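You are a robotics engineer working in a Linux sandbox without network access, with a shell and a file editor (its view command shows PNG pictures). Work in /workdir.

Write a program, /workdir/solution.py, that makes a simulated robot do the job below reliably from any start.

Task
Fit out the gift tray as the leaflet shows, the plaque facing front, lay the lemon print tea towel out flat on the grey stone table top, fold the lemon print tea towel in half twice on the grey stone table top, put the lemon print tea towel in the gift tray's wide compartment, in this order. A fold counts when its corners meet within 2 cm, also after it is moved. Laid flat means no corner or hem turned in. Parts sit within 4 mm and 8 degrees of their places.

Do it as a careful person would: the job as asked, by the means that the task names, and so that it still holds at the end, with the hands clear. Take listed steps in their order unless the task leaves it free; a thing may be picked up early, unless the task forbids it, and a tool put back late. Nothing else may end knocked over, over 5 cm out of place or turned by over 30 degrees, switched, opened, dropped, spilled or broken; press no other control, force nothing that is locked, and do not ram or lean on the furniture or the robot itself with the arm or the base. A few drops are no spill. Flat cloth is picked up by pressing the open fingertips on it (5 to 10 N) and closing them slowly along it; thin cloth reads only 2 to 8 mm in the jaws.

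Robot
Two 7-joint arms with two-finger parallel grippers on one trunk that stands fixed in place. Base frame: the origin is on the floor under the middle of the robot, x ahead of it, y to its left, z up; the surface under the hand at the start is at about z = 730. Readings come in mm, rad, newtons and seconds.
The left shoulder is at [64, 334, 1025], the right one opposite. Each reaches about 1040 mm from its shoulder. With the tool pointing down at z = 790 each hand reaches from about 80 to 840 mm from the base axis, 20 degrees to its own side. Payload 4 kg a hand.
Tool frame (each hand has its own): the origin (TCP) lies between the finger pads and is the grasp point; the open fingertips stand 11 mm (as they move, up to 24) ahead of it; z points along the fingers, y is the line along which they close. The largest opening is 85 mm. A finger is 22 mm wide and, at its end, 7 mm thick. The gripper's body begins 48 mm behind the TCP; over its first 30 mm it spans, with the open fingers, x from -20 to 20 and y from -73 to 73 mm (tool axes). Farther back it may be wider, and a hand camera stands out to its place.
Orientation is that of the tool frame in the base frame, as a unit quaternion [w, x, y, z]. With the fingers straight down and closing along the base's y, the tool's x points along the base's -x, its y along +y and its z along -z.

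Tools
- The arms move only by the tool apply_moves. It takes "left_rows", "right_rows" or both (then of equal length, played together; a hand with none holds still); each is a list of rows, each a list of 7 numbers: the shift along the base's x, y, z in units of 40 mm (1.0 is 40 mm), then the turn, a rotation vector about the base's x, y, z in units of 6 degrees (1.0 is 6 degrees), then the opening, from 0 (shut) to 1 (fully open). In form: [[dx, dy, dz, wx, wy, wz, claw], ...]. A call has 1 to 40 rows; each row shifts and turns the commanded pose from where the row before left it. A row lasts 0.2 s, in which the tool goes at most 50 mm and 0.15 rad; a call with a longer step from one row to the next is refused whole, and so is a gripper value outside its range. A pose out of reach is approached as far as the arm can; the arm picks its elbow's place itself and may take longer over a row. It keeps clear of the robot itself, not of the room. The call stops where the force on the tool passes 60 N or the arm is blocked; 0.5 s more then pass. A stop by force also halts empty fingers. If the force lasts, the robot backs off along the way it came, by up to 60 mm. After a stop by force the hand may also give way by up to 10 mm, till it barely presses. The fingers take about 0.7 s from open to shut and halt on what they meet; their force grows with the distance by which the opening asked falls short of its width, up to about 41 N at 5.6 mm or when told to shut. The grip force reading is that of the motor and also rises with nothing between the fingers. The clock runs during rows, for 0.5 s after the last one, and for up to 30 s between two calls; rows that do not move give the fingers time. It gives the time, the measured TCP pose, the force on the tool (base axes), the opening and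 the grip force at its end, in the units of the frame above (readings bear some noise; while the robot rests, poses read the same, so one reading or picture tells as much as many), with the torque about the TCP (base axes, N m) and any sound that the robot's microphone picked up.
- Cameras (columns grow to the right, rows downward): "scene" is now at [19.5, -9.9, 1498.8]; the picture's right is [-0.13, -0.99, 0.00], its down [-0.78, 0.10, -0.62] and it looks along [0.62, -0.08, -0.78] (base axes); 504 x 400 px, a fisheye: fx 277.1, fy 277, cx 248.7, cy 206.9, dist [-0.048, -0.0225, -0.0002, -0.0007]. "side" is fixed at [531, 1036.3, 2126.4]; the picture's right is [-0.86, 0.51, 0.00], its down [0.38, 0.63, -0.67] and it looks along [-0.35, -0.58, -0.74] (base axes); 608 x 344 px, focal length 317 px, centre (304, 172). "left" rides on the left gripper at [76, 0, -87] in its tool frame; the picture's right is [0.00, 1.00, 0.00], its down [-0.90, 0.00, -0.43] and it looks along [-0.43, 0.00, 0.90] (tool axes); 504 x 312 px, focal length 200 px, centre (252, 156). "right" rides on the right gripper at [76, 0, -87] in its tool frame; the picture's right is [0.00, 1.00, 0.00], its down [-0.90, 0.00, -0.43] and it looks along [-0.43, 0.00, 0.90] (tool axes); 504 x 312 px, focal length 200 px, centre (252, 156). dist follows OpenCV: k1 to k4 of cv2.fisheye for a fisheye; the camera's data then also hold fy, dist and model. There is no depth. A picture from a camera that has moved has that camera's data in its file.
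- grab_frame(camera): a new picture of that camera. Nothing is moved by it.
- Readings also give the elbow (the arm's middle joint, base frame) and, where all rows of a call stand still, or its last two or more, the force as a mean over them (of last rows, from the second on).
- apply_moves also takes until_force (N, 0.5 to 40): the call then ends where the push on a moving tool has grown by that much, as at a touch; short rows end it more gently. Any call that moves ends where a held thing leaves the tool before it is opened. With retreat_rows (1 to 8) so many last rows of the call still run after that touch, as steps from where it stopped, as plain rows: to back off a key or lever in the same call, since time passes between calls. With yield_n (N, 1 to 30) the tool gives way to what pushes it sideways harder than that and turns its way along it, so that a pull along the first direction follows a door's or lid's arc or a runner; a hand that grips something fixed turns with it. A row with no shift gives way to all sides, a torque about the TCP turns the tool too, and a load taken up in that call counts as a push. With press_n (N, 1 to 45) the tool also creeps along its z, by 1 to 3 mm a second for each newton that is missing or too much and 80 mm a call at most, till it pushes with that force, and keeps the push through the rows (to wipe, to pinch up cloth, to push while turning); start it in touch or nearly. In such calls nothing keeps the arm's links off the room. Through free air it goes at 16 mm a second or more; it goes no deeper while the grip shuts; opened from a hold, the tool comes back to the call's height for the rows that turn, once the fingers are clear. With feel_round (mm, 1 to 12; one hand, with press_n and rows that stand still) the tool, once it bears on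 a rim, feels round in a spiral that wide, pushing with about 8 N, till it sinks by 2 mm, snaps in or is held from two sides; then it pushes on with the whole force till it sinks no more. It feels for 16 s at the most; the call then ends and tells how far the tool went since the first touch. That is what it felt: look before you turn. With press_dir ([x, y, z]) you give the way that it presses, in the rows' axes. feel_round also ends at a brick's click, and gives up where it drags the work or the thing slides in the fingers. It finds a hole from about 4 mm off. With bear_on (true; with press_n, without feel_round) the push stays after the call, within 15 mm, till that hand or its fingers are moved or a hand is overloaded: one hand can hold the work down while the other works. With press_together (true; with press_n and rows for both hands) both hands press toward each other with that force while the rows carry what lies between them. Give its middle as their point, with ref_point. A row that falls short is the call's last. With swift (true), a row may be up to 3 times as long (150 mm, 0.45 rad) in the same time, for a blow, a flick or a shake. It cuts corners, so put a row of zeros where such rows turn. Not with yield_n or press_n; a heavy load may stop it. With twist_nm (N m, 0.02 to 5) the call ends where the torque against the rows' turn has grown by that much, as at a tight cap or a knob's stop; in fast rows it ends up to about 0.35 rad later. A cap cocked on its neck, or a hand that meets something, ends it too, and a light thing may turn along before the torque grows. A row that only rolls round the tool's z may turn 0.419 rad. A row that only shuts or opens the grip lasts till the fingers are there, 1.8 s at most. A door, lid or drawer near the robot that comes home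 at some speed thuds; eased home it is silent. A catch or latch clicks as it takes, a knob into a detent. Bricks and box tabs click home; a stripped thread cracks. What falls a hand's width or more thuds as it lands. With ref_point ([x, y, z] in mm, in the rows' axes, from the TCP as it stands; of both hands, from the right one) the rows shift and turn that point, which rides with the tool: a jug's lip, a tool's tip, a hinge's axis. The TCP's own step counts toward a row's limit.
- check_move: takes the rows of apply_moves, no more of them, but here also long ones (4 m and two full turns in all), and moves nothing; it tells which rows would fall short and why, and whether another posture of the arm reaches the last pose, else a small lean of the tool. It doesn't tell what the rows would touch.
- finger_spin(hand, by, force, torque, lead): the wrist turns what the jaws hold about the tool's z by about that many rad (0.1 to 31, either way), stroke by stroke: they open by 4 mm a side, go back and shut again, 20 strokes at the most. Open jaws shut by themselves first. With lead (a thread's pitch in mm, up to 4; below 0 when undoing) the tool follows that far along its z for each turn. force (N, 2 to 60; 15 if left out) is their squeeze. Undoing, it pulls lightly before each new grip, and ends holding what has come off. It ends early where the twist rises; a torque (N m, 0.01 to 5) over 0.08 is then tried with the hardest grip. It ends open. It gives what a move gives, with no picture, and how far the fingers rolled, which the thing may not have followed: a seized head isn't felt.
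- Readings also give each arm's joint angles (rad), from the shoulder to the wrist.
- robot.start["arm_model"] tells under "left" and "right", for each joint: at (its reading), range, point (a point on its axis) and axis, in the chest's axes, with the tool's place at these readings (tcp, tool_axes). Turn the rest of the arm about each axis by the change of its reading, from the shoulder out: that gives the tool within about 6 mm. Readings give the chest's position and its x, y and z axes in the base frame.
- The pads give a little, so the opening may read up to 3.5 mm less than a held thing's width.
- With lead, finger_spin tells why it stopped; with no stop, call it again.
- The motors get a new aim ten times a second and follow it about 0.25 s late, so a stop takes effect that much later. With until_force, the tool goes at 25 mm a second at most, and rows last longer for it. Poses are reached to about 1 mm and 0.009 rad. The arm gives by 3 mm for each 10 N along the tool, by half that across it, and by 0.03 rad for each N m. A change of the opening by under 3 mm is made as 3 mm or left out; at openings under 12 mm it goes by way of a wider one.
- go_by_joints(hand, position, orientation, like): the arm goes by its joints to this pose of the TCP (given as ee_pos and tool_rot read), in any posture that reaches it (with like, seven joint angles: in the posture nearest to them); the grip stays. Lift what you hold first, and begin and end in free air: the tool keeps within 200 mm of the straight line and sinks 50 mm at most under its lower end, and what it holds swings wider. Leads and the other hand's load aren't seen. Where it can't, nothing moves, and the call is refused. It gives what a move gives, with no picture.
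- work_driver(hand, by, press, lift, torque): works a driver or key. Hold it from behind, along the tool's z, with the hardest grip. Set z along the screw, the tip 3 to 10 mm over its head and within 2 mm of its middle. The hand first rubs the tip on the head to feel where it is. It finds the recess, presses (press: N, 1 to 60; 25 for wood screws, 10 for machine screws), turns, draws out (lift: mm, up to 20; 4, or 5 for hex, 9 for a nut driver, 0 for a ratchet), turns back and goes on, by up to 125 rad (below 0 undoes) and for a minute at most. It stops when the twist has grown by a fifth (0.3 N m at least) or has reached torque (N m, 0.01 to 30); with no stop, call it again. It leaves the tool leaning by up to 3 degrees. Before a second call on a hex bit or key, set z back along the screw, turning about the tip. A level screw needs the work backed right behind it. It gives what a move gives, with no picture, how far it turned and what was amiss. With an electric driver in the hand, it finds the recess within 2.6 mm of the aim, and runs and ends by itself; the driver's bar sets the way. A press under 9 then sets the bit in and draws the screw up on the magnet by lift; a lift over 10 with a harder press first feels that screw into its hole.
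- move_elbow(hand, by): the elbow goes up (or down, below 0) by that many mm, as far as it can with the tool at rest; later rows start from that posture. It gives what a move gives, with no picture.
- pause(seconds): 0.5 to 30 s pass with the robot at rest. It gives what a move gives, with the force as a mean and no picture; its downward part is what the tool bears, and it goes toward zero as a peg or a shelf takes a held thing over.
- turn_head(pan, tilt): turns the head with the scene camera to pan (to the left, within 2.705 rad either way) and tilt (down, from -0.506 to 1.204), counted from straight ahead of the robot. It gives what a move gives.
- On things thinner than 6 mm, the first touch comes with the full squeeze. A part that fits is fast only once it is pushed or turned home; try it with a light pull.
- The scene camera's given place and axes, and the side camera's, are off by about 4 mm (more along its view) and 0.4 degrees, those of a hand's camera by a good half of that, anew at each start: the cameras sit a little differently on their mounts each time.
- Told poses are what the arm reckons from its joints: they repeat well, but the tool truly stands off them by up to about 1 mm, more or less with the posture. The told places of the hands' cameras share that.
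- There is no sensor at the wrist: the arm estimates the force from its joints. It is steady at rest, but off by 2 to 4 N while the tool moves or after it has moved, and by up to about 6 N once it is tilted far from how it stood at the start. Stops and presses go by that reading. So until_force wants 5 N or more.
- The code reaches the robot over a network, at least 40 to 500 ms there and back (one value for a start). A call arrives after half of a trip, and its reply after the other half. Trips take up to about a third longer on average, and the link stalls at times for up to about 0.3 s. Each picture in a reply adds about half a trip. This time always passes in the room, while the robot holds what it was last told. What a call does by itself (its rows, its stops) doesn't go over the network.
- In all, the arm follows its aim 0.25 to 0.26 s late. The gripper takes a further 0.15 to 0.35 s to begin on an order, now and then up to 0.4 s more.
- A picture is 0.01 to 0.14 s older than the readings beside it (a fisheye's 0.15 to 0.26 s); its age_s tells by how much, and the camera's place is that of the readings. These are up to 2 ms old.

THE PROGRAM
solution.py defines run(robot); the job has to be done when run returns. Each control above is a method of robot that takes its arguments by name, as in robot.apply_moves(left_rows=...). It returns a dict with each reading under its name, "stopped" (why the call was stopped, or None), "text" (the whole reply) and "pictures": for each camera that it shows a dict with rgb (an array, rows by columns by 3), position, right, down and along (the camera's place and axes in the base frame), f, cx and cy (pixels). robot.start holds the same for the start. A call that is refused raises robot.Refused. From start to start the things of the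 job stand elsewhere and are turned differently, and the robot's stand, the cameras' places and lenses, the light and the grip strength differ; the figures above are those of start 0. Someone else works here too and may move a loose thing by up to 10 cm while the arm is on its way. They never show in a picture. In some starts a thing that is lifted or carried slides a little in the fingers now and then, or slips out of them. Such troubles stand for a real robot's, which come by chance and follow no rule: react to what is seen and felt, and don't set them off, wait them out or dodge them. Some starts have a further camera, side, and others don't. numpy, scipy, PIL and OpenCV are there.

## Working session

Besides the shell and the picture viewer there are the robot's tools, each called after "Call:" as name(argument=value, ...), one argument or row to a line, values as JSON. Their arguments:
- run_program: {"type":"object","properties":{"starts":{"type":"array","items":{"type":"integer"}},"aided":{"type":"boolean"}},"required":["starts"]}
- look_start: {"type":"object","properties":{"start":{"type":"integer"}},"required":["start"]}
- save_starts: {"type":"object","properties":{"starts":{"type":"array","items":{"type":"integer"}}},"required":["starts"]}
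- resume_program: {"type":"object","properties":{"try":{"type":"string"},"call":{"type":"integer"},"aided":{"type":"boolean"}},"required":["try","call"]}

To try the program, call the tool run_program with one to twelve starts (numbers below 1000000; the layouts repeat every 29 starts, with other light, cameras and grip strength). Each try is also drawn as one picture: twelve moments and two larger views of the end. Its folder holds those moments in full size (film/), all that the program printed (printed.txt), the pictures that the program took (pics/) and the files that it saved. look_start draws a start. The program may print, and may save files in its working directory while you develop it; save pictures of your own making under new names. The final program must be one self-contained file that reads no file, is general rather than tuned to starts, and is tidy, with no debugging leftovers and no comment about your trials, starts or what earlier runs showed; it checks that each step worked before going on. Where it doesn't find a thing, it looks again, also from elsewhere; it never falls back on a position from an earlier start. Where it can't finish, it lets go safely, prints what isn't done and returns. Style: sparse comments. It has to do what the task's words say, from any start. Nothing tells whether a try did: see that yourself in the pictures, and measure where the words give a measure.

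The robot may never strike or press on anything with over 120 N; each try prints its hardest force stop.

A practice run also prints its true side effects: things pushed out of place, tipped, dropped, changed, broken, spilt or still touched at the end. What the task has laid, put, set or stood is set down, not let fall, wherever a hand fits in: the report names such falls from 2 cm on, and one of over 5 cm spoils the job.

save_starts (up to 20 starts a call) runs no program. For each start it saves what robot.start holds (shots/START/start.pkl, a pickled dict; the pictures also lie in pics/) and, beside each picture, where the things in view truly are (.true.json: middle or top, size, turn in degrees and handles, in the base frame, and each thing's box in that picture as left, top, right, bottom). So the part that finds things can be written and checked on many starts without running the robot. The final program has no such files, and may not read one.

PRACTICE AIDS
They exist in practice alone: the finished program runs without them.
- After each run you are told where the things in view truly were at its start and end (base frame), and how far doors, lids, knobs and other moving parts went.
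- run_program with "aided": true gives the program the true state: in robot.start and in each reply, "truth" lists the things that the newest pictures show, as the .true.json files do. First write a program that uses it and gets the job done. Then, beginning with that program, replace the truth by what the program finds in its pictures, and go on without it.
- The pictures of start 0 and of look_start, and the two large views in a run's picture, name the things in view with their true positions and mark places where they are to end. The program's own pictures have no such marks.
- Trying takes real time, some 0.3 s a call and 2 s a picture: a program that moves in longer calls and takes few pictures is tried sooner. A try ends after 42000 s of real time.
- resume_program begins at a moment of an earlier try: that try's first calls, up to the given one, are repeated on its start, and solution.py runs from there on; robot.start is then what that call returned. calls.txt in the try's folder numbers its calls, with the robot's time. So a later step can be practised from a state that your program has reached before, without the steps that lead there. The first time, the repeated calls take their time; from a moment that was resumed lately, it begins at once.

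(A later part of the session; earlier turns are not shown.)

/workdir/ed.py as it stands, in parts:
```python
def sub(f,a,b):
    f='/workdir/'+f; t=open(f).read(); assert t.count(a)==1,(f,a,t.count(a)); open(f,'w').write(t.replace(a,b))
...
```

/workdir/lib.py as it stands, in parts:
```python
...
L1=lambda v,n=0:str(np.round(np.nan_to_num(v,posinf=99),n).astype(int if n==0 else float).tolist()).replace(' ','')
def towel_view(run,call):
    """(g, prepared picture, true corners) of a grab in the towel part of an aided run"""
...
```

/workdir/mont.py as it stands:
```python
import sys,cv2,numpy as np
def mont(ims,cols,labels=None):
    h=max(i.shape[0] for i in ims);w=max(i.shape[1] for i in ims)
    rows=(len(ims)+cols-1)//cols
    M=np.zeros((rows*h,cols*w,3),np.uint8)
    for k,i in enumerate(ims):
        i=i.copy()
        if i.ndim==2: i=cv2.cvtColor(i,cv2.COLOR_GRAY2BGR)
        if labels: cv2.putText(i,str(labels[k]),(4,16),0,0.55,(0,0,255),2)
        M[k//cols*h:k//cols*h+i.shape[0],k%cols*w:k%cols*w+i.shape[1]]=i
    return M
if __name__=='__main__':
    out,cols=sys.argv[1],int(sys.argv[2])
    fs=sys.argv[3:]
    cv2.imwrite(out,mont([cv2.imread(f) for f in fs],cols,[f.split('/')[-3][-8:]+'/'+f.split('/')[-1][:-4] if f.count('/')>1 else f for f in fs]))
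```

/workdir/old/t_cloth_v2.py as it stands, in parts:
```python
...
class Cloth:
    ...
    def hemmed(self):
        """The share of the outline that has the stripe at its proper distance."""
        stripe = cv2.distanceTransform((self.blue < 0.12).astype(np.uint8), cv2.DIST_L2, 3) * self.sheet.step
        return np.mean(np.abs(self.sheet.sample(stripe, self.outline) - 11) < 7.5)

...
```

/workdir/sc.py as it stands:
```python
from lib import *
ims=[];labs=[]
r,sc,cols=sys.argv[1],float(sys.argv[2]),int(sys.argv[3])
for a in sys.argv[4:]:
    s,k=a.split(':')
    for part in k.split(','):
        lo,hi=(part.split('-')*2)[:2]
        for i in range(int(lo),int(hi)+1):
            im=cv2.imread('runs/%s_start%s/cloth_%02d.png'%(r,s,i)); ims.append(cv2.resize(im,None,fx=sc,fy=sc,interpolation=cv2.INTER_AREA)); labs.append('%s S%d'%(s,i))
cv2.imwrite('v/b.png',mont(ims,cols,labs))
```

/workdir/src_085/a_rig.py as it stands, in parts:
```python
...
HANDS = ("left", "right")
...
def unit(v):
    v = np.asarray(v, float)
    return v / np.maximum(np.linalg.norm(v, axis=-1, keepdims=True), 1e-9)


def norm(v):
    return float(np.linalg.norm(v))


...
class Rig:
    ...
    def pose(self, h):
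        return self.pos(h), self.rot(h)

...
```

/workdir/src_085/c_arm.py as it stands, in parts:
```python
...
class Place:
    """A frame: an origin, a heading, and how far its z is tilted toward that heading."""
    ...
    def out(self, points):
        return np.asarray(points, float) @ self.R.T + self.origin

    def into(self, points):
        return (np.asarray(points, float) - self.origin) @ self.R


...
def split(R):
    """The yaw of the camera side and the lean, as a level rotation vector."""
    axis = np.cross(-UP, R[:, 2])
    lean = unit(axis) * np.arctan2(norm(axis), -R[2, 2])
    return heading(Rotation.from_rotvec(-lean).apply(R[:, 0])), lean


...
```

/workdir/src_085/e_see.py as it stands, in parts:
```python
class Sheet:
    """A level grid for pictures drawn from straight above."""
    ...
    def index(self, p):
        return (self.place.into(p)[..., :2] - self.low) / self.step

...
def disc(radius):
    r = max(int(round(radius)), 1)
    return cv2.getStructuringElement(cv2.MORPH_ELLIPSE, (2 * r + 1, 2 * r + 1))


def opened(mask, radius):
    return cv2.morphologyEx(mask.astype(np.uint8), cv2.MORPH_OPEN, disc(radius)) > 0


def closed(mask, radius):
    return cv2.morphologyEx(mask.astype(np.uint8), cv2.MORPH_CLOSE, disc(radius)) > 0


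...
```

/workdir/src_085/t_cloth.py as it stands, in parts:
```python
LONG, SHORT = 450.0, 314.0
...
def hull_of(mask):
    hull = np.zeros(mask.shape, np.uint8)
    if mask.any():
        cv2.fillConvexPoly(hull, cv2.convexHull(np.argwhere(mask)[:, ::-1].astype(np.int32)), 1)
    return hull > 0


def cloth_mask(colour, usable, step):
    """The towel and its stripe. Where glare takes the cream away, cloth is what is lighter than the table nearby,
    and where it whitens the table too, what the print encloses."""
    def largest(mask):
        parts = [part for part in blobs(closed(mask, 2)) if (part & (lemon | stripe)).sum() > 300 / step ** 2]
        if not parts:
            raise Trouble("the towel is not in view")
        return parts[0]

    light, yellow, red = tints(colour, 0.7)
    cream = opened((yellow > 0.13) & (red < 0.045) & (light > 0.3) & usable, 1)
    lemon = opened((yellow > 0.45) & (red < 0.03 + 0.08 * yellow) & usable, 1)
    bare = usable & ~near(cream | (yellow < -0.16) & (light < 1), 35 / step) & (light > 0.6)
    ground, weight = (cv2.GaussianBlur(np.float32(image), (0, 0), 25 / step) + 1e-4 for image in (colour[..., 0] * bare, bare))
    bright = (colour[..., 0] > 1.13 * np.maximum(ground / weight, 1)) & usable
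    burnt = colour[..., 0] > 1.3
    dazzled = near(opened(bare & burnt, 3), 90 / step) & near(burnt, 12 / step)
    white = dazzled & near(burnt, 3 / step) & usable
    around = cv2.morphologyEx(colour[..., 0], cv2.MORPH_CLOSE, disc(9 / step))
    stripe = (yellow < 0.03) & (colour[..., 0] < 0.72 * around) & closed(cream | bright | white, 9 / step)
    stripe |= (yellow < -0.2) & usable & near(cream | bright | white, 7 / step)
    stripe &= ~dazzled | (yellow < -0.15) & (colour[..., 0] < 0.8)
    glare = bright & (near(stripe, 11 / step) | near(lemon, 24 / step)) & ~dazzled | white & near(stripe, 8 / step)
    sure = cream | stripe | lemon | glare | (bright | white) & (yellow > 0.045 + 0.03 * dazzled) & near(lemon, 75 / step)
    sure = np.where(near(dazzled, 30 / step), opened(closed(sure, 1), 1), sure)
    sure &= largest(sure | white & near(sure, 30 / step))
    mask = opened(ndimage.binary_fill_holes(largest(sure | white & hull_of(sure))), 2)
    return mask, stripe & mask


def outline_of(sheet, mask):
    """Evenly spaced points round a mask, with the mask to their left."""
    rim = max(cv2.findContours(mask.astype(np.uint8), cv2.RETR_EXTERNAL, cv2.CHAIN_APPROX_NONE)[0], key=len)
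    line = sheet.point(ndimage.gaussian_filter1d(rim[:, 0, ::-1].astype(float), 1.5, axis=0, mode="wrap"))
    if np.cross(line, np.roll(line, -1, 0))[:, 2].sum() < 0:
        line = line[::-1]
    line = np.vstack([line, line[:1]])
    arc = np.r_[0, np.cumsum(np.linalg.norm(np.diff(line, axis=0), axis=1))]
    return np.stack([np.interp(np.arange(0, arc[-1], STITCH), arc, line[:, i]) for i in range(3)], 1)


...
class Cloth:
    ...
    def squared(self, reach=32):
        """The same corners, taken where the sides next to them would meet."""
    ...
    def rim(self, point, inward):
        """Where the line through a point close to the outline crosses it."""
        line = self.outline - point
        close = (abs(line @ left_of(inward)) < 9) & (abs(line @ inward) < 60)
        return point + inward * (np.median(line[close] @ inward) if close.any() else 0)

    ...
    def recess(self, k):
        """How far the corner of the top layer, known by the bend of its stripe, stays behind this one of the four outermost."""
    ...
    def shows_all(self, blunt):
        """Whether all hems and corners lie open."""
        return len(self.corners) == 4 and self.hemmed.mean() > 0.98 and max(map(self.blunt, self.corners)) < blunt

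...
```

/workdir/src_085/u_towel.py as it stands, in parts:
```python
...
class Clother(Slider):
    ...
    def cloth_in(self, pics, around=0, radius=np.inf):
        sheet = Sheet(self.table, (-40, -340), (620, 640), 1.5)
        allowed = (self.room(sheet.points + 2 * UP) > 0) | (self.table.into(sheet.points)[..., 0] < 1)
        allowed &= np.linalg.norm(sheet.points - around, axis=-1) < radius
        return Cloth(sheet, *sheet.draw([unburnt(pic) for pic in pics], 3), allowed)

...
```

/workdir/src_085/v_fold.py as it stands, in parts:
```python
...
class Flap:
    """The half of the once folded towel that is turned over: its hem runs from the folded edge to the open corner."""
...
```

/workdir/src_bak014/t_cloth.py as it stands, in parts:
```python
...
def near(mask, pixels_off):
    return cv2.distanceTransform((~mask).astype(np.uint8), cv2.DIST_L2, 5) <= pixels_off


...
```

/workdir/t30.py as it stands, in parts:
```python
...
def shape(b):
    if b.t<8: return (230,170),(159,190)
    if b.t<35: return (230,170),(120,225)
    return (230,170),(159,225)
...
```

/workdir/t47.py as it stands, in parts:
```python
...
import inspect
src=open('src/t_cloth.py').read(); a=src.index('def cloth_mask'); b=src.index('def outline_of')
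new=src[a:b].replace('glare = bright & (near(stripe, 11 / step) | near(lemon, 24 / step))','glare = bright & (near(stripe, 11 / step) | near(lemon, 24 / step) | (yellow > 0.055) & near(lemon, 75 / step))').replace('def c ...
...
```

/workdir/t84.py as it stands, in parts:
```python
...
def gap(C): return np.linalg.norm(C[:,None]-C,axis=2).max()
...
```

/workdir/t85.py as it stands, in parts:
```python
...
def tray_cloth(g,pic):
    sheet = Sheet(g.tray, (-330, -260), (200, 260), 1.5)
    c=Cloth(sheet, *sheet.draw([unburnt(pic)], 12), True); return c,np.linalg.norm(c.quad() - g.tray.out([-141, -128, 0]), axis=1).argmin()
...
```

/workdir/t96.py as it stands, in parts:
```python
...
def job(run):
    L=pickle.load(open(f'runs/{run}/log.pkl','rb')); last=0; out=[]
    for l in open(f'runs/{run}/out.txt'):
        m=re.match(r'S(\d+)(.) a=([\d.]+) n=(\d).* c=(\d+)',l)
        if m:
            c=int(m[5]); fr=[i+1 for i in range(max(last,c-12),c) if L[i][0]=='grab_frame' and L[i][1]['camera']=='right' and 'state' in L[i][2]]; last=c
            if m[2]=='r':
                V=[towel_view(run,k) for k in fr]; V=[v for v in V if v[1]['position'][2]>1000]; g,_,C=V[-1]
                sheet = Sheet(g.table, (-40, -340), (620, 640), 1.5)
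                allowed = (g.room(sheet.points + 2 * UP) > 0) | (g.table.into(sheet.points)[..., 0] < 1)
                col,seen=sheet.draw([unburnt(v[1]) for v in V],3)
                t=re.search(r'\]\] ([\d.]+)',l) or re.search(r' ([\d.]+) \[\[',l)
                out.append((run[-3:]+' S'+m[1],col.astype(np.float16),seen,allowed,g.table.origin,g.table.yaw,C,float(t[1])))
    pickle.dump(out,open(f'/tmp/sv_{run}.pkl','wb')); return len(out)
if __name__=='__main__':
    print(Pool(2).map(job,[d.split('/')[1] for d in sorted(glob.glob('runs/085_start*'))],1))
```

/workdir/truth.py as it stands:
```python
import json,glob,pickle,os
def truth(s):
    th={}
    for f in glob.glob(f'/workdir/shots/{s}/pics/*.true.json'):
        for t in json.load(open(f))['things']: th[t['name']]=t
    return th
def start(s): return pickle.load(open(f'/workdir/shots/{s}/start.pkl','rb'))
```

```bash
cd /workdir; cat > t97.py <<'E'
from lib import *
from multiprocessing import Pool
def load(d):
    o={}; exec(''.join(open(f).read() for f in sorted(glob.glob('/workdir/%s/[a-y]_*.py'%d))),o); return o
def job(a):
    f,d=a; K=load(d)['Cloth']; out={}
    for n,col,seen,allowed,o,yaw,C,t in pickle.load(open(f,'rb')):
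        if ONLY and n not in ONLY: continue
        sheet=Sheet(Place(o,yaw), (-40, -340), (620, 640), 1.5)
        try: cl=K(sheet,col.astype(np.float32),seen,allowed)
        except Exception as e: print(n,e); continue
        im=np.clip(cl.colour*150,0,255).astype(np.uint8)[...,::-1].copy(); ix=lambda p:tuple(int(v) for v in np.round(cl.sheet.index(p)[::-1]))
        for p,h in zip(cl.outline,cl.hemmed): cv2.circle(im,ix(p),1,(0,150,0) if h else (255,0,255),-1)
        for p in cl.tips: cv2.circle(im,ix(p.tip),7,(0,0,255) if p.true else (0,0,0),2)
        j=int(np.clip(cl.sheet.index(cl.middle)[1]-190,0,im.shape[1]-380))
        out[n]=(cl.area/LONG/SHORT-t,len(cl.corners),cl.hemmed.mean(),t,cv2.imencode('.jpg',im[5:345,j:j+380][::-1,::-1])[1])
    return out
ONLY=set()
def evaluate(d):
    R={}
    for o in Pool(2).map(job,[(f,d) for f in sorted(glob.glob('/tmp/sv_*.pkl'))],1): R.update(o)
    pickle.dump(R,open('/tmp/ev_%s.pkl'%d,'wb')); return R
def show(R,names,sc=.62,cols=7): cv2.imwrite('v/b.png',mont([cv2.resize(cv2.imdecode(R[n][4],1),None,fx=sc,fy=sc,interpolation=cv2.INTER_AREA) for n in names],cols,names))
if __name__=='__main__':
    A,B=evaluate('src_084'),evaluate('src_085')
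    for n in A:
        a,b=A[n],B[n]
        if max(abs(a[0]),abs(b[0]))>.04 or a[1]!=b[1]: print('%s %.2f/%d>%.2f/%d'%(n,*a[:2],*b[:2]),end=' | ')
    names=[n for n in B if B[n][3]>.93 and (B[n][1]!=4 or B[n][2]<.98)]; show(B,names[:28])
E
time OMP_NUM_THREADS=1 python3 t97.py
```

```text
220 S2 -0.01/4>0.03/1 | 220 S3 -0.13/0>0.02/1 | 220 S4 0.18/2>0.06/2 | 220 S5 -0.19/4>0.04/1 | 220 S6 -0.26/0>0.02/1 | 220 S7 -0.52/0>0.05/3 | 220 S8 -0.35/3>0.02/4 | 220 S9 -0.26/3>0.02/4 | 220 S10 0.09/3>0.03/4 | 220 S11 0.02/1>0.10/1 | 220 S12 -0.29/0>0.02/2 | 220 S13 -0.15/3>0.21/3 | 220 S14 -0.08/3>0.05/4 | 220 S15 -0.46/0>0.02/4 | 220 S16 -0.15/4>0.03/4 | 220 S17 -0.51/1>0.02/4 | 220 S18 -0.39/0>0.03/1 | 220 S19 0.08/1>0.01/1 | 220 S20 -0.11/1>0.01/0 | 220 S21 -0.22/4>0.03/1 | 220 S22 -0.24/0>0.01/1 | 220 S23 -0.30/0>0.03/1 | 220 S24 0.02/5>0.05/7 | 220 S25 -0.26/6>0.04/5 | 220 S26 -0.20/5>0.03/3 | 220 S27 -0.25/1>0.02/4 | 220 S28 -0.08/1>0.04/4 | 229 S4 -0.02/3>0.02/4 | 229 S5 0.00/4>0.03/3 | 229 S8 0.00/4>0.01/3 | 229 S11 -0.00/1>0.00/2 | 229 S19 -0.01/2>-0.00/1 | 229 S24 -0.06/1>-0.03/1 | 229 S25 -0.02/1>0.07/1 | 231 S8 0.02/4>0.02/3 | 233 S2 0.02/2>0.04/2 | 233 S3 -0.00/0>0.09/0 | 233 S4 0.00/1>0.06/1 | 233 S8 0.00/0>0.04/0 | 233 S9 0.01/1>0.07/1 | 233 S23 0.01/3>0.03/2 | 233 S24 0.02/3>0.08/2 | 233 S33 0.00/1>0.00/0 | 234 S4 0.03/4>0.03/3 | 234 S7 0.05/5>0.05/5 | 234 S8 0.01/1>0.12/1 | 234 S17 0.04/4>0.04/4 | 234 S18 0.04/4>0.04/4 | 234 S26 0.02/1>0.16/1 | 234 S27 0.00/2>0.02/1 | 234 S29 0.03/4>0.03/5 | 234 S31 0.04/4>0.04/4 | 236 S3 -0.00/3>0.03/4 | 236 S4 0.00/4>0.08/3 | 236 S6 0.04/4>0.05/4 | 236 S7 0.04/4>0.04/4 | 236 S16 -0.03/2>0.10/2 | 236 S18 0.00/3>0.03/4 | 237 S12 0.00/4>0.00/3 | 237 S30 -0.01/4>-0.01/3 | 239 S1 0.04/0>0.04/0 | 239 S22 0.04/4>0.04/3 | 239 S23 0.03/4>0.04/3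 | 
real	0m25.047s
user	0m44.240s
sys	0m1.146s
```

View /workdir/v/b.png

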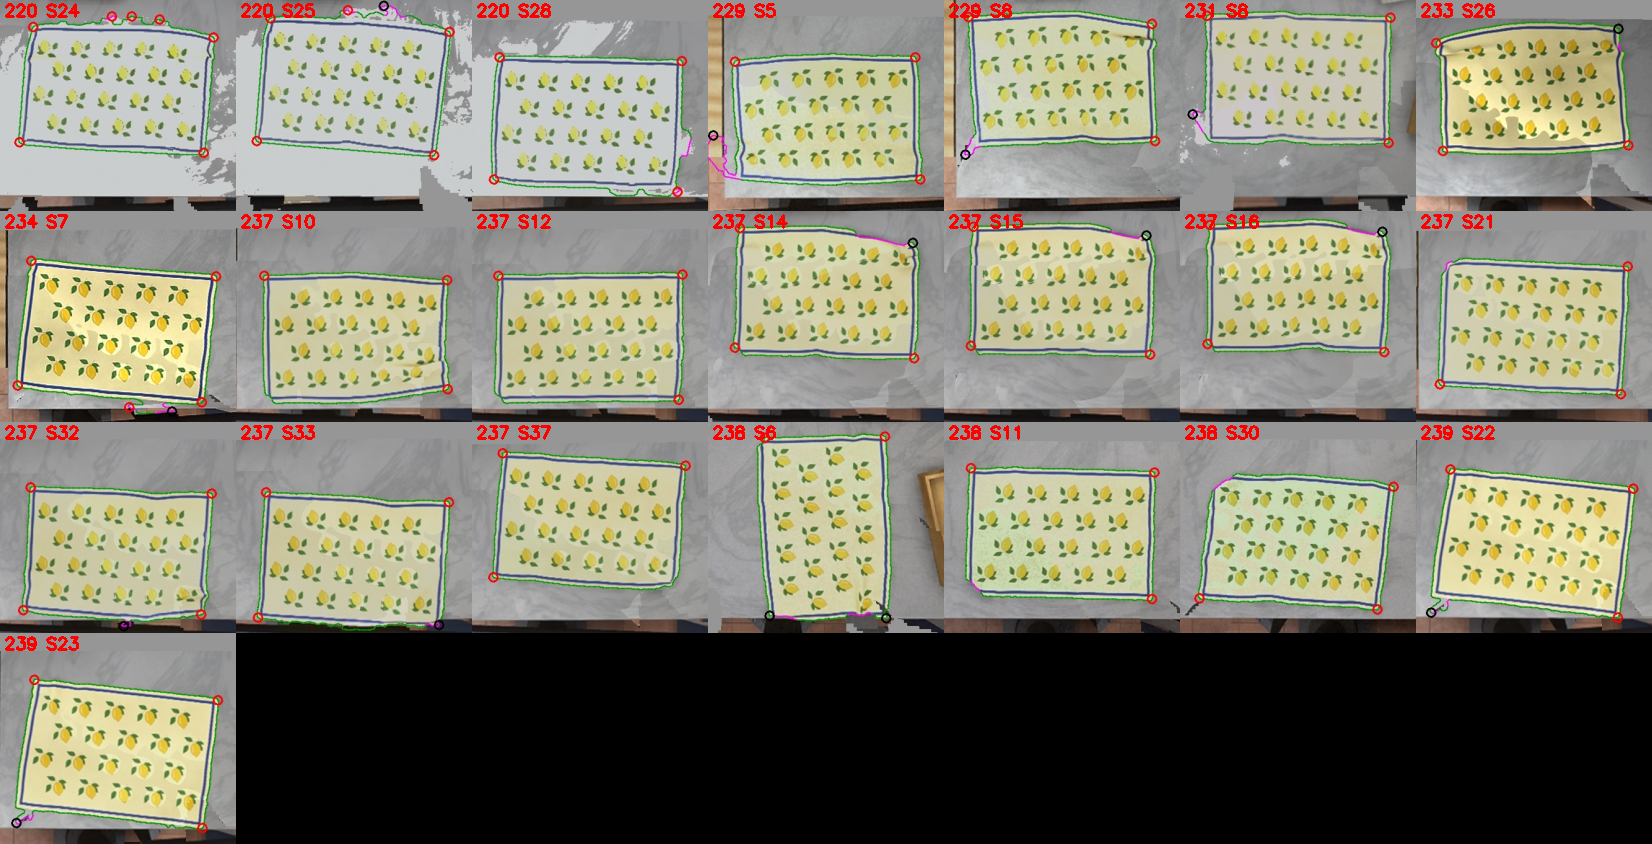

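```bash
cd /workdir; python3 - <<'E'
f='src/t_cloth.py'
s=open(f).read(); i=s.index('    burnt = colour[..., 0] > 1.3'); j=s.index('def outline_of')
s=s[:i]+'''    burnt = colour[..., 0] > 1.3
    dazzled = near(opened(bare & burnt, 2), 90 / step) & near(burnt, 12 / step)
    white = dazzled & near(burnt, 3 / step) & usable
    around = cv2.morphologyEx(colour[..., 0], cv2.MORPH_CLOSE, disc(9 / step))
    stripe = (yellow < 0.03) & (colour[..., 0] < 0.72 * around) & closed(cream | bright | white, 9 / step)
    stripe |= (yellow < -0.2) & usable & near(cream | bright | white, 7 / step)
    stripe &= ~dazzled | (yellow < -0.15) & (colour[..., 0] < 0.8)
    glare = near(stripe, 11 / step) | near(lemon, 24 / step) | (yellow > 0.045) & near(lemon, 75 / step)
    printed = opened(lemon | stripe, 1)
    sure = cream | stripe | lemon | bright & glare & ~dazzled | white & near(printed, 8 / step)
    printed &= largest(sure | white & near(printed, 40 / step))
    mask = opened(ndimage.binary_fill_holes(largest(sure | white & near(hull_of(printed), 6 / step))), 2)
    return mask, stripe & mask


'''+s[j:]
open(f,'w').write(s)
E
cat > t98.py <<'E'
from t97 import *
A=pickle.load(open('/tmp/ev_src_084.pkl','rb')); M=pickle.load(open('/tmp/ev_src_085.pkl','rb')); B=evaluate('src'); names=[]
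for n in A:
    a,m,b=A[n],M[n],B[n]; best=max(m[1]*(m[1]<5),a[1]*(n[:3]!='220')*(a[1]<5))
    if not -.025<b[0]<.045 or b[1]>4 or (b[1]<best and b[3]>.7) or (b[1]==4 and b[3]>.93 and b[2]<.98): print('%s %.2f/%d %.2f/%d>%.2f/%d'%(n,*a[:2],*m[:2],*b[:2]),end=' | '); names.append(n)
show(B,names[:28])
E
OMP_NUM_THREADS=1 python3 t98.py
```

```text
220 S4 0.18/2 0.06/2>0.05/2 | 220 S7 -0.52/0 0.05/3>0.03/2 | 220 S14 -0.08/3 0.05/4>0.01/2 | 220 S17 -0.51/1 0.02/4>0.01/3 | 220 S24 0.02/5 0.05/7>0.03/7 | 220 S25 -0.26/6 0.04/5>0.01/4 | 220 S28 -0.08/1 0.04/4>0.03/5 | 229 S24 -0.06/1 -0.03/1>-0.05/2 | 231 S8 0.02/4 0.02/3>0.01/4 | 231 S39 0.01/4 0.01/4>0.01/4 | 233 S23 0.01/3 0.03/2>0.01/2 | 234 S4 0.03/4 0.03/3>0.03/3 | 234 S7 0.05/5 0.05/5>0.05/5 | 237 S17 -0.03/2 -0.03/2>-0.03/2 | 237 S32 -0.01/4 -0.01/4>-0.01/4 | 239 S19 0.03/4 0.03/4>0.03/4 | 239 S23 0.03/4 0.04/3>0.03/3 | 
```

View /workdir/v/b.png

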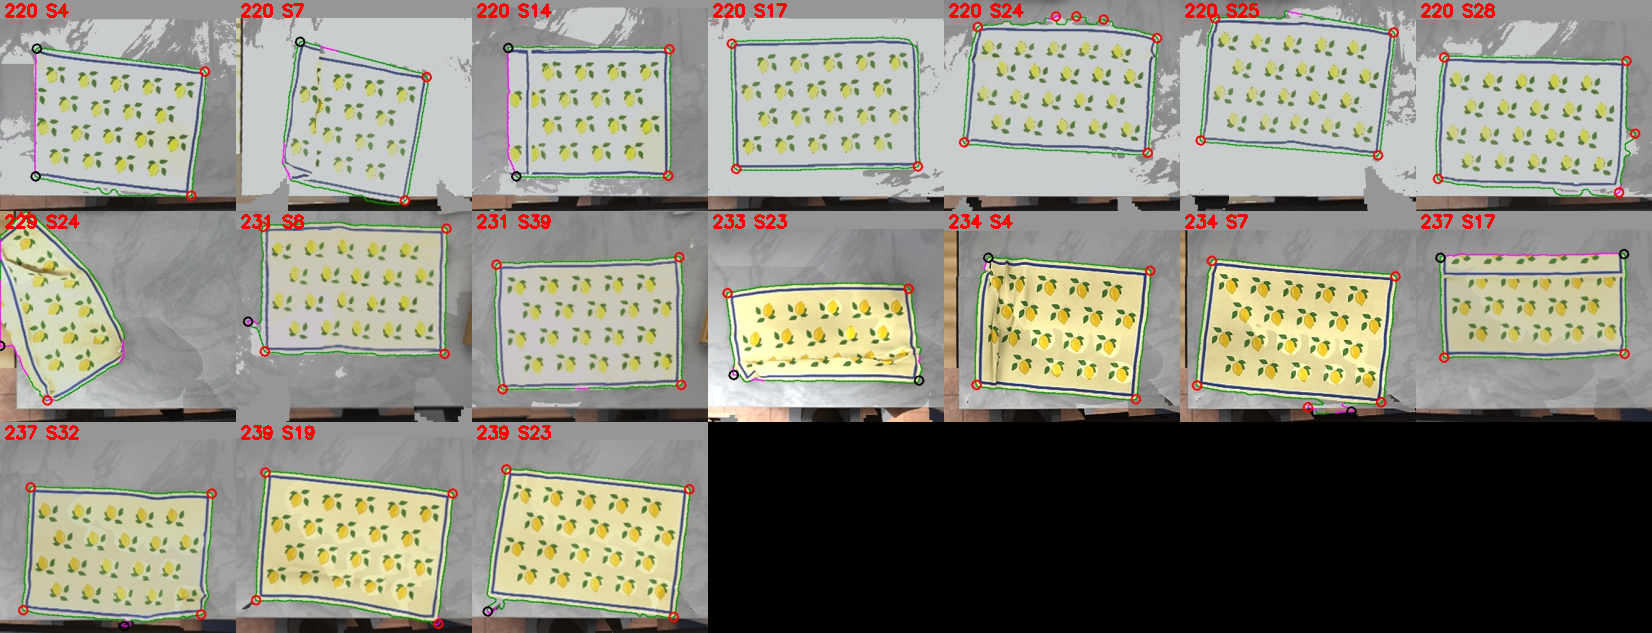

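```bash
cd /workdir; python3 - <<'E'
from ed import *
f='src/t_cloth.py'
sub(f,'''    return mask, stripe & mask
''','''    mask &= near(opened(mask, 14 / step), 8 / step)
    return mask, stripe & mask
''')
sub(f,'self.hemmed.mean() > 0.98','self.hemmed.mean() > 0.965')
sub(f,'near(opened(bare & burnt, 2), 90 / step)','near(opened(bare & burnt, 2), 150 / step)')
E
grep -n "^def near" -A5 src/e_see.py;  OMP_NUM_THREADS=1 python3 t98.py; cp v/b.png v/a.png; grep "^TRAY" runs/085_start2{29,32,37,38}/out.txt | sed 's/.*start\(...\).* c=/\1 /' | tr '\n' ' '; cat t83.py
```

```text
94:def near(mask, pixels_off):
95-    return cv2.distanceTransform((~mask).astype(np.uint8), cv2.DIST_L2, 5) <= pixels_off
96-
97-
98-def blobs(mask, least=1):
99-    """The connected parts of a mask, the largest first."""
220 S4 0.18/2 0.06/2>0.05/2 | 220 S7 -0.52/0 0.05/3>0.03/2 | 220 S14 -0.08/3 0.05/4>0.00/2 | 220 S17 -0.51/1 0.02/4>0.01/3 | 220 S24 0.02/5 0.05/7>0.03/7 | 229 S24 -0.06/1 -0.03/1>-0.05/2 | 233 S23 0.01/3 0.03/2>0.01/2 | 234 S7 0.05/5 0.05/5>0.04/4 | 237 S17 -0.03/2 -0.03/2>-0.03/2 | 239 S19 0.03/4 0.03/4>0.03/4 | 239 S25 0.02/4 0.02/4>0.02/3 | 229 481 229 484 229 493 232 539 232 542 232 552 232 750 237 964 237 967 237 977 238 617 238 620 238 630 from lib import *
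import re
def cases(tag):
    for f in sorted(glob.glob('runs/0[678]*_start*/out.txt')):
        run=f.split('/')[1]; T=open(f).read()
        if tag not in T or int(run[:3])<68: continue
        L=pickle.load(open(f'runs/{run}/log.pkl','rb'))
        for m in re.finditer(r'\n *'+tag+r' .*c=(\d+)',T):
            c=int(m[1]); fr=[c]
            if L[c-1][0]!='grab_frame': continue
            k=c-1
            while tag[:4]=='FOLD' and k>c-8 and not (L[k-1][0]=='apply_moves' and ('left_rows' in L[k-1][1] or 'press_n' in L[k-1][1])):
                if L[k-1][0]=='grab_frame' and L[k-1][1]['camera']=='right' and L[k-1][2]['right_ee_pos'][2]>980 if 'right_ee_pos' in L[k-1][2] else L[k-1][0]=='grab_frame': fr.insert(0,k)
                k-=1
            try: V=[towel_view(run,k) for k in fr]
            except Exception as e: continue
            yield run,c,V[-1][0],[v[1] for v in V],V[-1][2],m[0].strip()
if __name__=='__main__':
    D={t:list(cases(t)) for t in ('FOLD1','FOLD2','TRAY','has_all')}
    for v in D.values():
        for x in v:
            g=x[2]
    pickle.dump({t:[(run,c,dict(now=g.now,**{k:(getattr(g,k).origin,getattr(g,k).yaw) for k in ('table','tray','board','pack') if getattr(g,k)}),pics,C,m) for run,c,g,pics,C,m in v] for t,v in D.items()},open('checks.pkl','wb'))
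    print({t:len(v) for t,v in D.items()})
```

View /workdir/v/a.png

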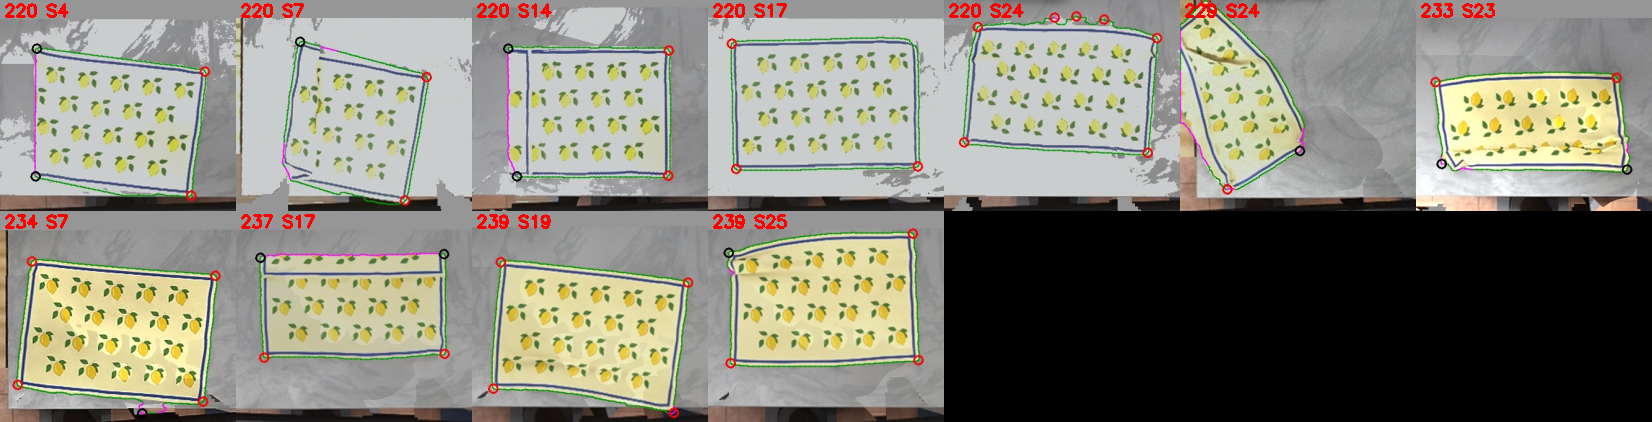

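```bash
cd /workdir; python3 - <<'E'
from ed import *
f='src/t_cloth.py'
sub(f,'''    mask &= near(opened(mask, 14 / step), 8 / step)
''','''    mask = largest(mask & near(opened(mask, 14 / step), 8 / step))
''')
E
cat > t99.py <<'E'
from t85 import *
import re
ims=[];labs=[]
for f in sorted(glob.glob('runs/%s_start*/out.txt'%sys.argv[1])):
  run=f.split('/')[1]
  for m in re.finditer(r'has_all.*\nTRAY .*c=(\d+)',open(f).read()):
    g,pic,C=towel_view(run,int(m[1])); cl,k=tray_cloth(g,pic); q=np.roll(cl.squared(),-k,0)
    im=np.clip(cl.colour*150,0,255).astype(np.uint8)[...,::-1].copy(); ix=lambda p:tuple(int(v) for v in np.round(cl.sheet.index(p)[::-1]))
    for p in C: cv2.circle(im,ix(p),2,(0,0,255),-1)
    for p in q: cv2.circle(im,ix(p),2,(255,0,255),-1)
    ims.append(cv2.resize(im[115:265,75:270],None,fx=1.3,fy=1.3)); labs.append('%s g%.0f r%.0f'%(run[-3:],gap(C),cl.recess(k)))
    print(run[-3:],g.tray.into(pic['position']).round(),round(g.tray.yaw),end=' | ')
cv2.imwrite('v/b.png',mont(ims,6,labs))
E
python3 t99.py 085
```

```text
229 [-116. -118.  339.] -90 | 231 [-117. -118.  338.] -104 | 232 [-115. -118.  340.] -90 | 232 [-117. -117.  338.] -90 | 234 [-116. -119.  339.] -91 | 235 [-116. -119.  340.] -91 | 236 [-116. -117.  339.] -90 | 236 [-115. -118.  340.] -90 | 237 [-116. -117.  339.] -90 | 238 [-111. -118.  339.] -77 | 239 [-111.  -29.  330.] -90 | 
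```

View /workdir/v/b.png

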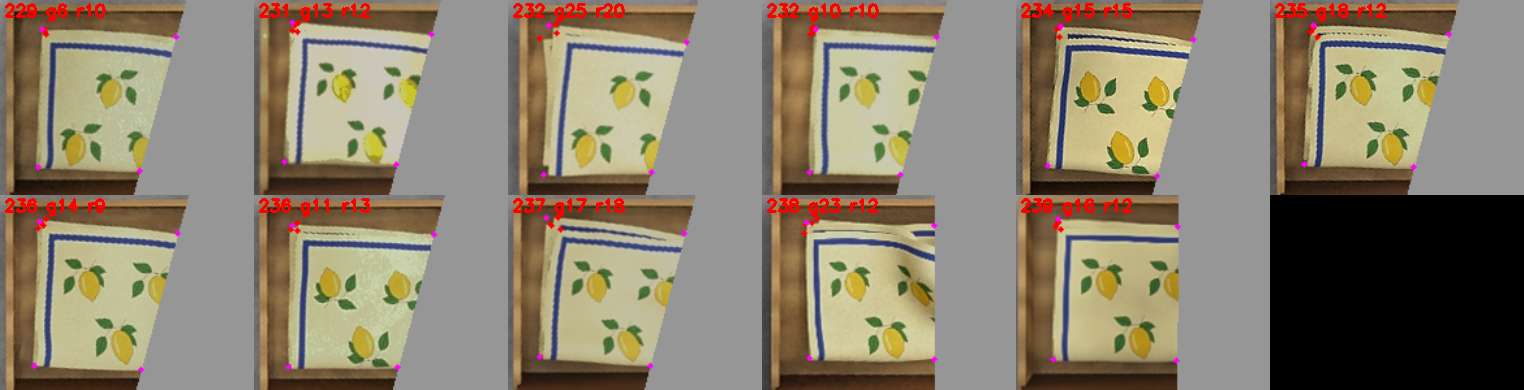

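```bash
cd /workdir; cat t87.py | cut -c1-420; python3 t88.py 85 | cut -c5- | sed 's/ d \[\[.*then/ then/'
```

```text
from lib import *
import re
def tc(e):
    o=[o for o in e[2].get('truth') or [] if 'towel' in o['name']]; return np.array(o[0]['own_corners']) if o else None
if __name__=='__main__':
 for f in sorted(glob.glob('runs/0[78]*_start*/out.txt')):
    run=f.split('/')[1]; T=open(f).read()
    if 'FOLD1' not in T or int(run[:3])<74: continue
    L=pickle.load(open(f'runs/{run}/log.pkl','rb'))
    for m in re.finditer(r'shear (-?\d+)\n((?:   pinch.*\n)+)(?:.*\n){1,3}?FOLD1 .*gap (\S+) c=(\d+)',T):
        c=int(m[4]); k=max(i for i in range(c) if L[i][1].get('press_n')==8); pk=Place(*L[c-1][2]['state']['pack'])
        A,B,C=tc(L[k-1]),tc(L[k]),pk.into(tc(L[c-1])); tl,tr=(rpose(L[k][2],h) for h in HANDS); fr=Place(at((tl[0]+tr[0])/2,730),heading(tl[0]-tr[0])-90)
        a,b=fr.into(A),fr.into(B); o=[np.argmax(a[:,0]*sx+a[:,1]*sy) for sx,sy in ((1,1),(1,-1),(-1,1),(-1,-1))]; a,b,C=a[o],b[o],C[o]
        # ahead half (+x) is the lower one
        sk=[wrap(2*(heading(t[1][:,1])-fr.yaw))/2 for t in (tl,tr)]
        print(run[:3],run[-3:],'sh%4s'%m[1],'true %3.0f'%((a[:2,1].sum()-a[2:,1].sum())/2),'after %3.0f'%((b[:2,1].sum()-b[2:,1].sum())/2),'skew',L1(sk),'len diff',L1(-a[2:,0]-a[:2,0]),L1(-b[2:,0]-b[:2,0]),'gath',L1(a[:2,0]-a[2:,0]-b[:2,0]+b[2:,0]),[L[k][2][h+'_gripper_width'] for h in HANDS],'-> x',L1(C[:2,0]-C[2:,0]),'y',L1(C[:2,1]-C[2:,1]),m[2].count('\n'))
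229 ear 21 [23,24] bite 32 [27,26] then [-3,-8] tip-low [-30,25] top-tip [[19,-43],[18,-42]] err [-3,-4]
230 ear 17 [22,38] bite 30 [22,12] then [-2,2] tip-low [-23,29] top-tip [[24,-25],[43,0]] err [13,17]
231 ear 28 [20,28] bite 32 [28,26] then [0,-2] tip-low [-35,28] top-tip [[30,-37],[32,-35]] err [-5,-5]
231 ear 27 [23,21] bite 28 [24,28] then [-4,-12] tip-low [-32,21] top-tip [[24,-34],[26,-38]] err [-1,-3]
232 ear 23 [9,17] bite 44 [40,38] then [0,-6] tip-low [-19,35] top-tip [[22,-45],[31,-47]] err [-7,-3]
232 ear 31 [27,25] bite 26 [23,26] then [-2,-12] tip-low [-27,20] top-tip [[20,-40],[17,-44]] err [-4,-5]
233 ear 28 [25,19] bite 33 [19,31] then [3,-7] tip-low [-31,32] top-tip [[30,-16],[23,-38]] err [4,10]
234 ear 29 [24,21] bite 24 [19,23] then [0,-7] tip-low [-34,26] top-tip [[30,-21],[31,-33]] err [-4,2]
235 ear 33 [20,23] bite 31 [25,25] then [-4,-8] tip-low [-35,26] top-tip [[19,-28],[23,-40]] err [-3,4]
236 ear 33 [24,26] bite 33 [23,26] then [-3,-10] tip-low [-37,25] top-tip [[23,-39],[22,-45]] err [-7,-4]
237 ear 31 [20,20] bite 26 [20,27] then [-3,-8] tip-low [-30,22] top-tip [[26,-55],[24,-63]] err [-5,-1]
238 ear 28 [25,23] bite 25 [20,25] then [-2,-13] tip-low [-28,22] top-tip [[32,-37],[32,-41]] err [4,3]
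239 ear 21 [15,18] bite 38 [27,26] then [-2,-7] tip-low [-19,38] top-tip [[13,-60],[14,-65]] err [1,3]
```

```bash
cd /workdir; sed -i "s/int(run\[:3\])<74: continue/int(run[:3])<int(sys.argv[1]): continue/; s/,m\[2\].count('\\\\n'))/,'z',L1(C[:,2]),c)/" t87.py; python3 t87.py 85 | cut -c5- | sed 's/ skew [^ ]*//; s/len diff/ld/'; cat > t100.py <<'E'
from t87 import *
for f in sorted(glob.glob('runs/08[45]_start*/out.txt')):
    run=f.split('/')[1]; T=open(f).read()
    if 'traced' not in T: continue
    L=pickle.load(open(f'runs/{run}/log.pkl','rb'))
    for m in re.finditer(r'FOLD1 .*c=(\d+)\n(?=(.*)\n(.*)\n(.*)\n)',T):
        c0=int(m[1])
        if m[2].startswith('X'): continue
        k=next(i for i in range(c0,len(L)) if L[i][1].get('press_n')==8); s='%s %d L%.1f%s'%(run[-3:],k+1,L[k][2]['left_gripper_width'],'!' if L[k][2].get('stopped') else '')
        if 'traced' in m[2]:
            s+=' R'+m[2].split()[-1]; mm=re.match(r'S\d+l a=.* c=(\d+)',m[3])
            if mm:
                V=[towel_view(run,k) for k in range(c0-4,c0+1) if L[k-1][0]=='grab_frame']; a,b,cc,d=V[-1][0].cloth_in([v[1] for v in V]).squared(); width=norm(a-d)
                g,pic,C=towel_view(run,int(mm[1])); cloth=g.cloth_in([pic]); g.aim={h:g.pose(h) for h in HANDS}; _,b,cc,d2=cloth.squared()
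                sides = [unit(cloth.rim(d2 + (width - clear) * unit(b - cc), unit(cc - d2)) - d2) for clear in (65, 90)]
                flap, tip = Flap([b, d2 + width * max(sides, key=lambda side: side @ (d2 - cc))], [cc, d2]), g.tip("right"); o=np.argsort(np.linalg.norm(C-tip,axis=1))[:2]
                s+=' ear %.0f true %s was %s %s'%((flap.hem[1]-tip)@flap.along,L1((C[o]-tip)@flap.along),L1((V[-1][2][o]-tip)@flap.along),'OK' if 'unroll' in m[4] else 'rej')
        print(s,end=' | ')
E
python3 t100.py
```

```text
220 sh   3 true  -6 after -28 ld [-1,-11] [-38,-3] gath [70,42] [2.9, 2.9] -> x [-35,3] y [-41,-38] z [16,1,1,12] 729
229 sh  13 true -13 after  -4 ld [-9,-7] [-3,-5] gath [36,42] [2.7, 3.1] -> x [1,2] y [-2,-3] z [2,1,5,2] 387
230 sh -10 true   6 after   7 ld [-12,-7] [0,-6] gath [42,41] [3.3, 3.3] -> x [14,3] y [-25,-3] z [17,2,17,2] 609
231 sh  -1 true  -6 after  -2 ld [-4,-1] [-1,-5] gath [41,39] [3.2, 4.0] -> x [6,4] y [-4,-4] z [1,1,3,2] 493
231 sh -16 true  10 after   8 ld [-14,-5] [-2,-2] gath [38,46] [3.2, 3.2] -> x [4,5] y [-1,2] z [1,1,3,4] 751
231 sh  -8 true   5 after   5 ld [-8,-6] [-4,-6] gath [40,42] [2.9, 3.2] -> x [5,2] y [-1,1] z [1,1,3,2] 901
232 sh  -2 true  -2 after   2 ld [-10,-2] [-3,-4] gath [45,38] [2.8, 2.8] -> x [4,9] y [-3,-5] z [1,1,7,1] 438
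232 sh  -9 true   3 after   6 ld [-6,-7] [1,-5] gath [41,41] [2.8, 2.8] -> x [9,0] y [0,0] z [1,1,6,8] 660
233 sh  18 true -12 after -10 ld [2,-8] [-8,-3] gath [54,45] [2.0, 2.8] -> x [19,6] y [5,6] z [1,1,5,3] 784
234 sh  11 true -16 after   0 ld [-10,-3] [-3,-6] gath [36,36] [2.9, 3.2] -> x [3,3] y [4,-5] z [1,1,1,1] 421
234 sh   6 true  -8 after   4 ld [-11,-4] [-1,-5] gath [42,41] [2.9, 2.9] -> x [3,6] y [2,-2] z [1,1,2,1] 507
234 sh  -5 true   4 after   7 ld [-10,0] [-2,-1] gath [40,43] [3.2, 2.9] -> x [0,3] y [-1,3] z [1,1,11,7] 729
235 sh -22 true  21 after  11 ld [-11,-6] [-5,-1] gath [42,40] [2.8, 2.8] -> x [-1,7] y [2,-7] z [4,1,11,1] 532
236 sh -11 true   7 after   7 ld [-11,-4] [1,-1] gath [38,45] [2.8, 2.8] -> x [6,5] y [-2,0] z [1,1,3,3] 316
236 sh -14 true  12 after  -0 ld [-3,1] [-1,4] gath [50,54] [2.8, 2.5] -> x [7,12] y [-3,-3] z [1,1,4,5] 614
237 sh  -5 true   9 after   3 ld [-6,2] [-6,8] gath [42,40] [2.8, 2.8] -> x [8,9] y [3,3] z [1,1,2,12] 877
238 sh   7 true  -9 after   6 ld [-14,-1] [2,-3] gath [58,42] [2.8, 2.8] -> x [-14,1] y [-4,-4] z [1,1,4,21] 534
239 sh  -8 true   6 after   4 ld [-5,-5] [0,-5] gath [47,38] [2.9, 2.9] -> x [6,6] y [-4,-5] z [1,1,1,5] 723
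217 350 L4.9 R3.6 ear 16 true [12,1] was [30,24] OK | 218 610 L4.4 R3.1 ear 29 true [24,25] was [18,29] OK | 219 317 L4.2 R2.3 ear 24 true [21,24] was [28,22] OK | 221 572 L4.3 R3.2 ear 23 true [16,20] was [23,27] OK | 222 495 L4.0 R2.8 ear 26 true [26,26] was [30,27] OK | 222 745 L4.8 R3.5 ear 30 true [26,34] was [29,32] OK | 224 428 L4.0 R2.8 ear 32 true [21,35] was [30,24] OK | 225 391 L3.8 R2.8 ear 29 true [21,24] was [17,29] OK | 226 370 L3.5 | 226 384 L6.8 R2.9 ear 28 true [28,29] was [26,29] OK | 227 532 L6.4 R2.8 ear 31 true [25,24] was [30,25] OK | 227 846 L3.9 R2.8 ear 28 true [23,18] was [23,26] OK | 228 614 L11.9 | 228 628 L4.1 R2.7 ear 21 true [26,23] was [28,31] OK | 229 393 L8.8 R2.7 ear 21 true [23,24] was [27,25] OK | 230 614 L4.0 R2.6 ear 41 true [38,42] was [26,23] rej | 230 638 L4.0 R2.6 ear 34 true [29,41] was [27,30] rej | 230 661 L8.9 R2.6 ear 17 true [22,38] was [23,32] OK | 231 498 L3.6 | 231 513 L8.8 R2.9 ear 33 true [28,33] was [22,28] rej | 231 532 L14.8 | 231 546 L10.8 R2.9 ear 28 true [20,28] was [24,30] OK | 231 757 L3.6 | 231 772 L3.6 | 231 788 L6.0 R3.2 ear 35 true [30,31] was [26,29] rej | 231 809 L15.2 R2.0 | 231 908 L4.4 R3.2 ear 27 true [23,21] was [26,28] OK | 232 445 L3.6 | 232 457 L4.5 R2.8 ear 23 true [9,17] was [29,33] OK | 232 668 L7.6 R2.8 ear 31 true [27,25] was [29,29] OK | 233 790 L3.6 | 233 805 L4.8 R2.8 ear 28 true [25,19] was [27,18] OK | 234 426 L3.2 | 234 512 L4.5 R3.2 ear 37 true [13,41] was [34,28] rej | 234 734 L3.2 | 234 749 L7.0 R2.9 ear 29 true [24,21] was [24,25] OK | 235 537 L7.3 R3.1 ear 33 true [20,23] was [20,27] OK | 236 321 L8.1 R2.8 ear 33 true [24,26] was [24,29] OK | 236 619 L10.5 | 236 633 L4.0 R2.8 ear 35 true [25,28] was [16,28] rej | 236 655 L4.0 R2.8 ear 30 true [23,23] was [24,28] rej | 237 881 L8.0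 R4.0 ear 31 true [20,20] was [17,26] OK | 238 539 L3.6 | 238 550 L4.0 R2.8 ear 28 true [25,23] was [25,22] OK | 239 729 L7.2 R2.9 ear 21 true [15,18] was [25,30] OK | 
```

```bash
cd /workdir; python3 sc.py 085 0.5 9 230:1-17 235:1-16 239:1-17 232:2-5
```

```text
(no output)
```

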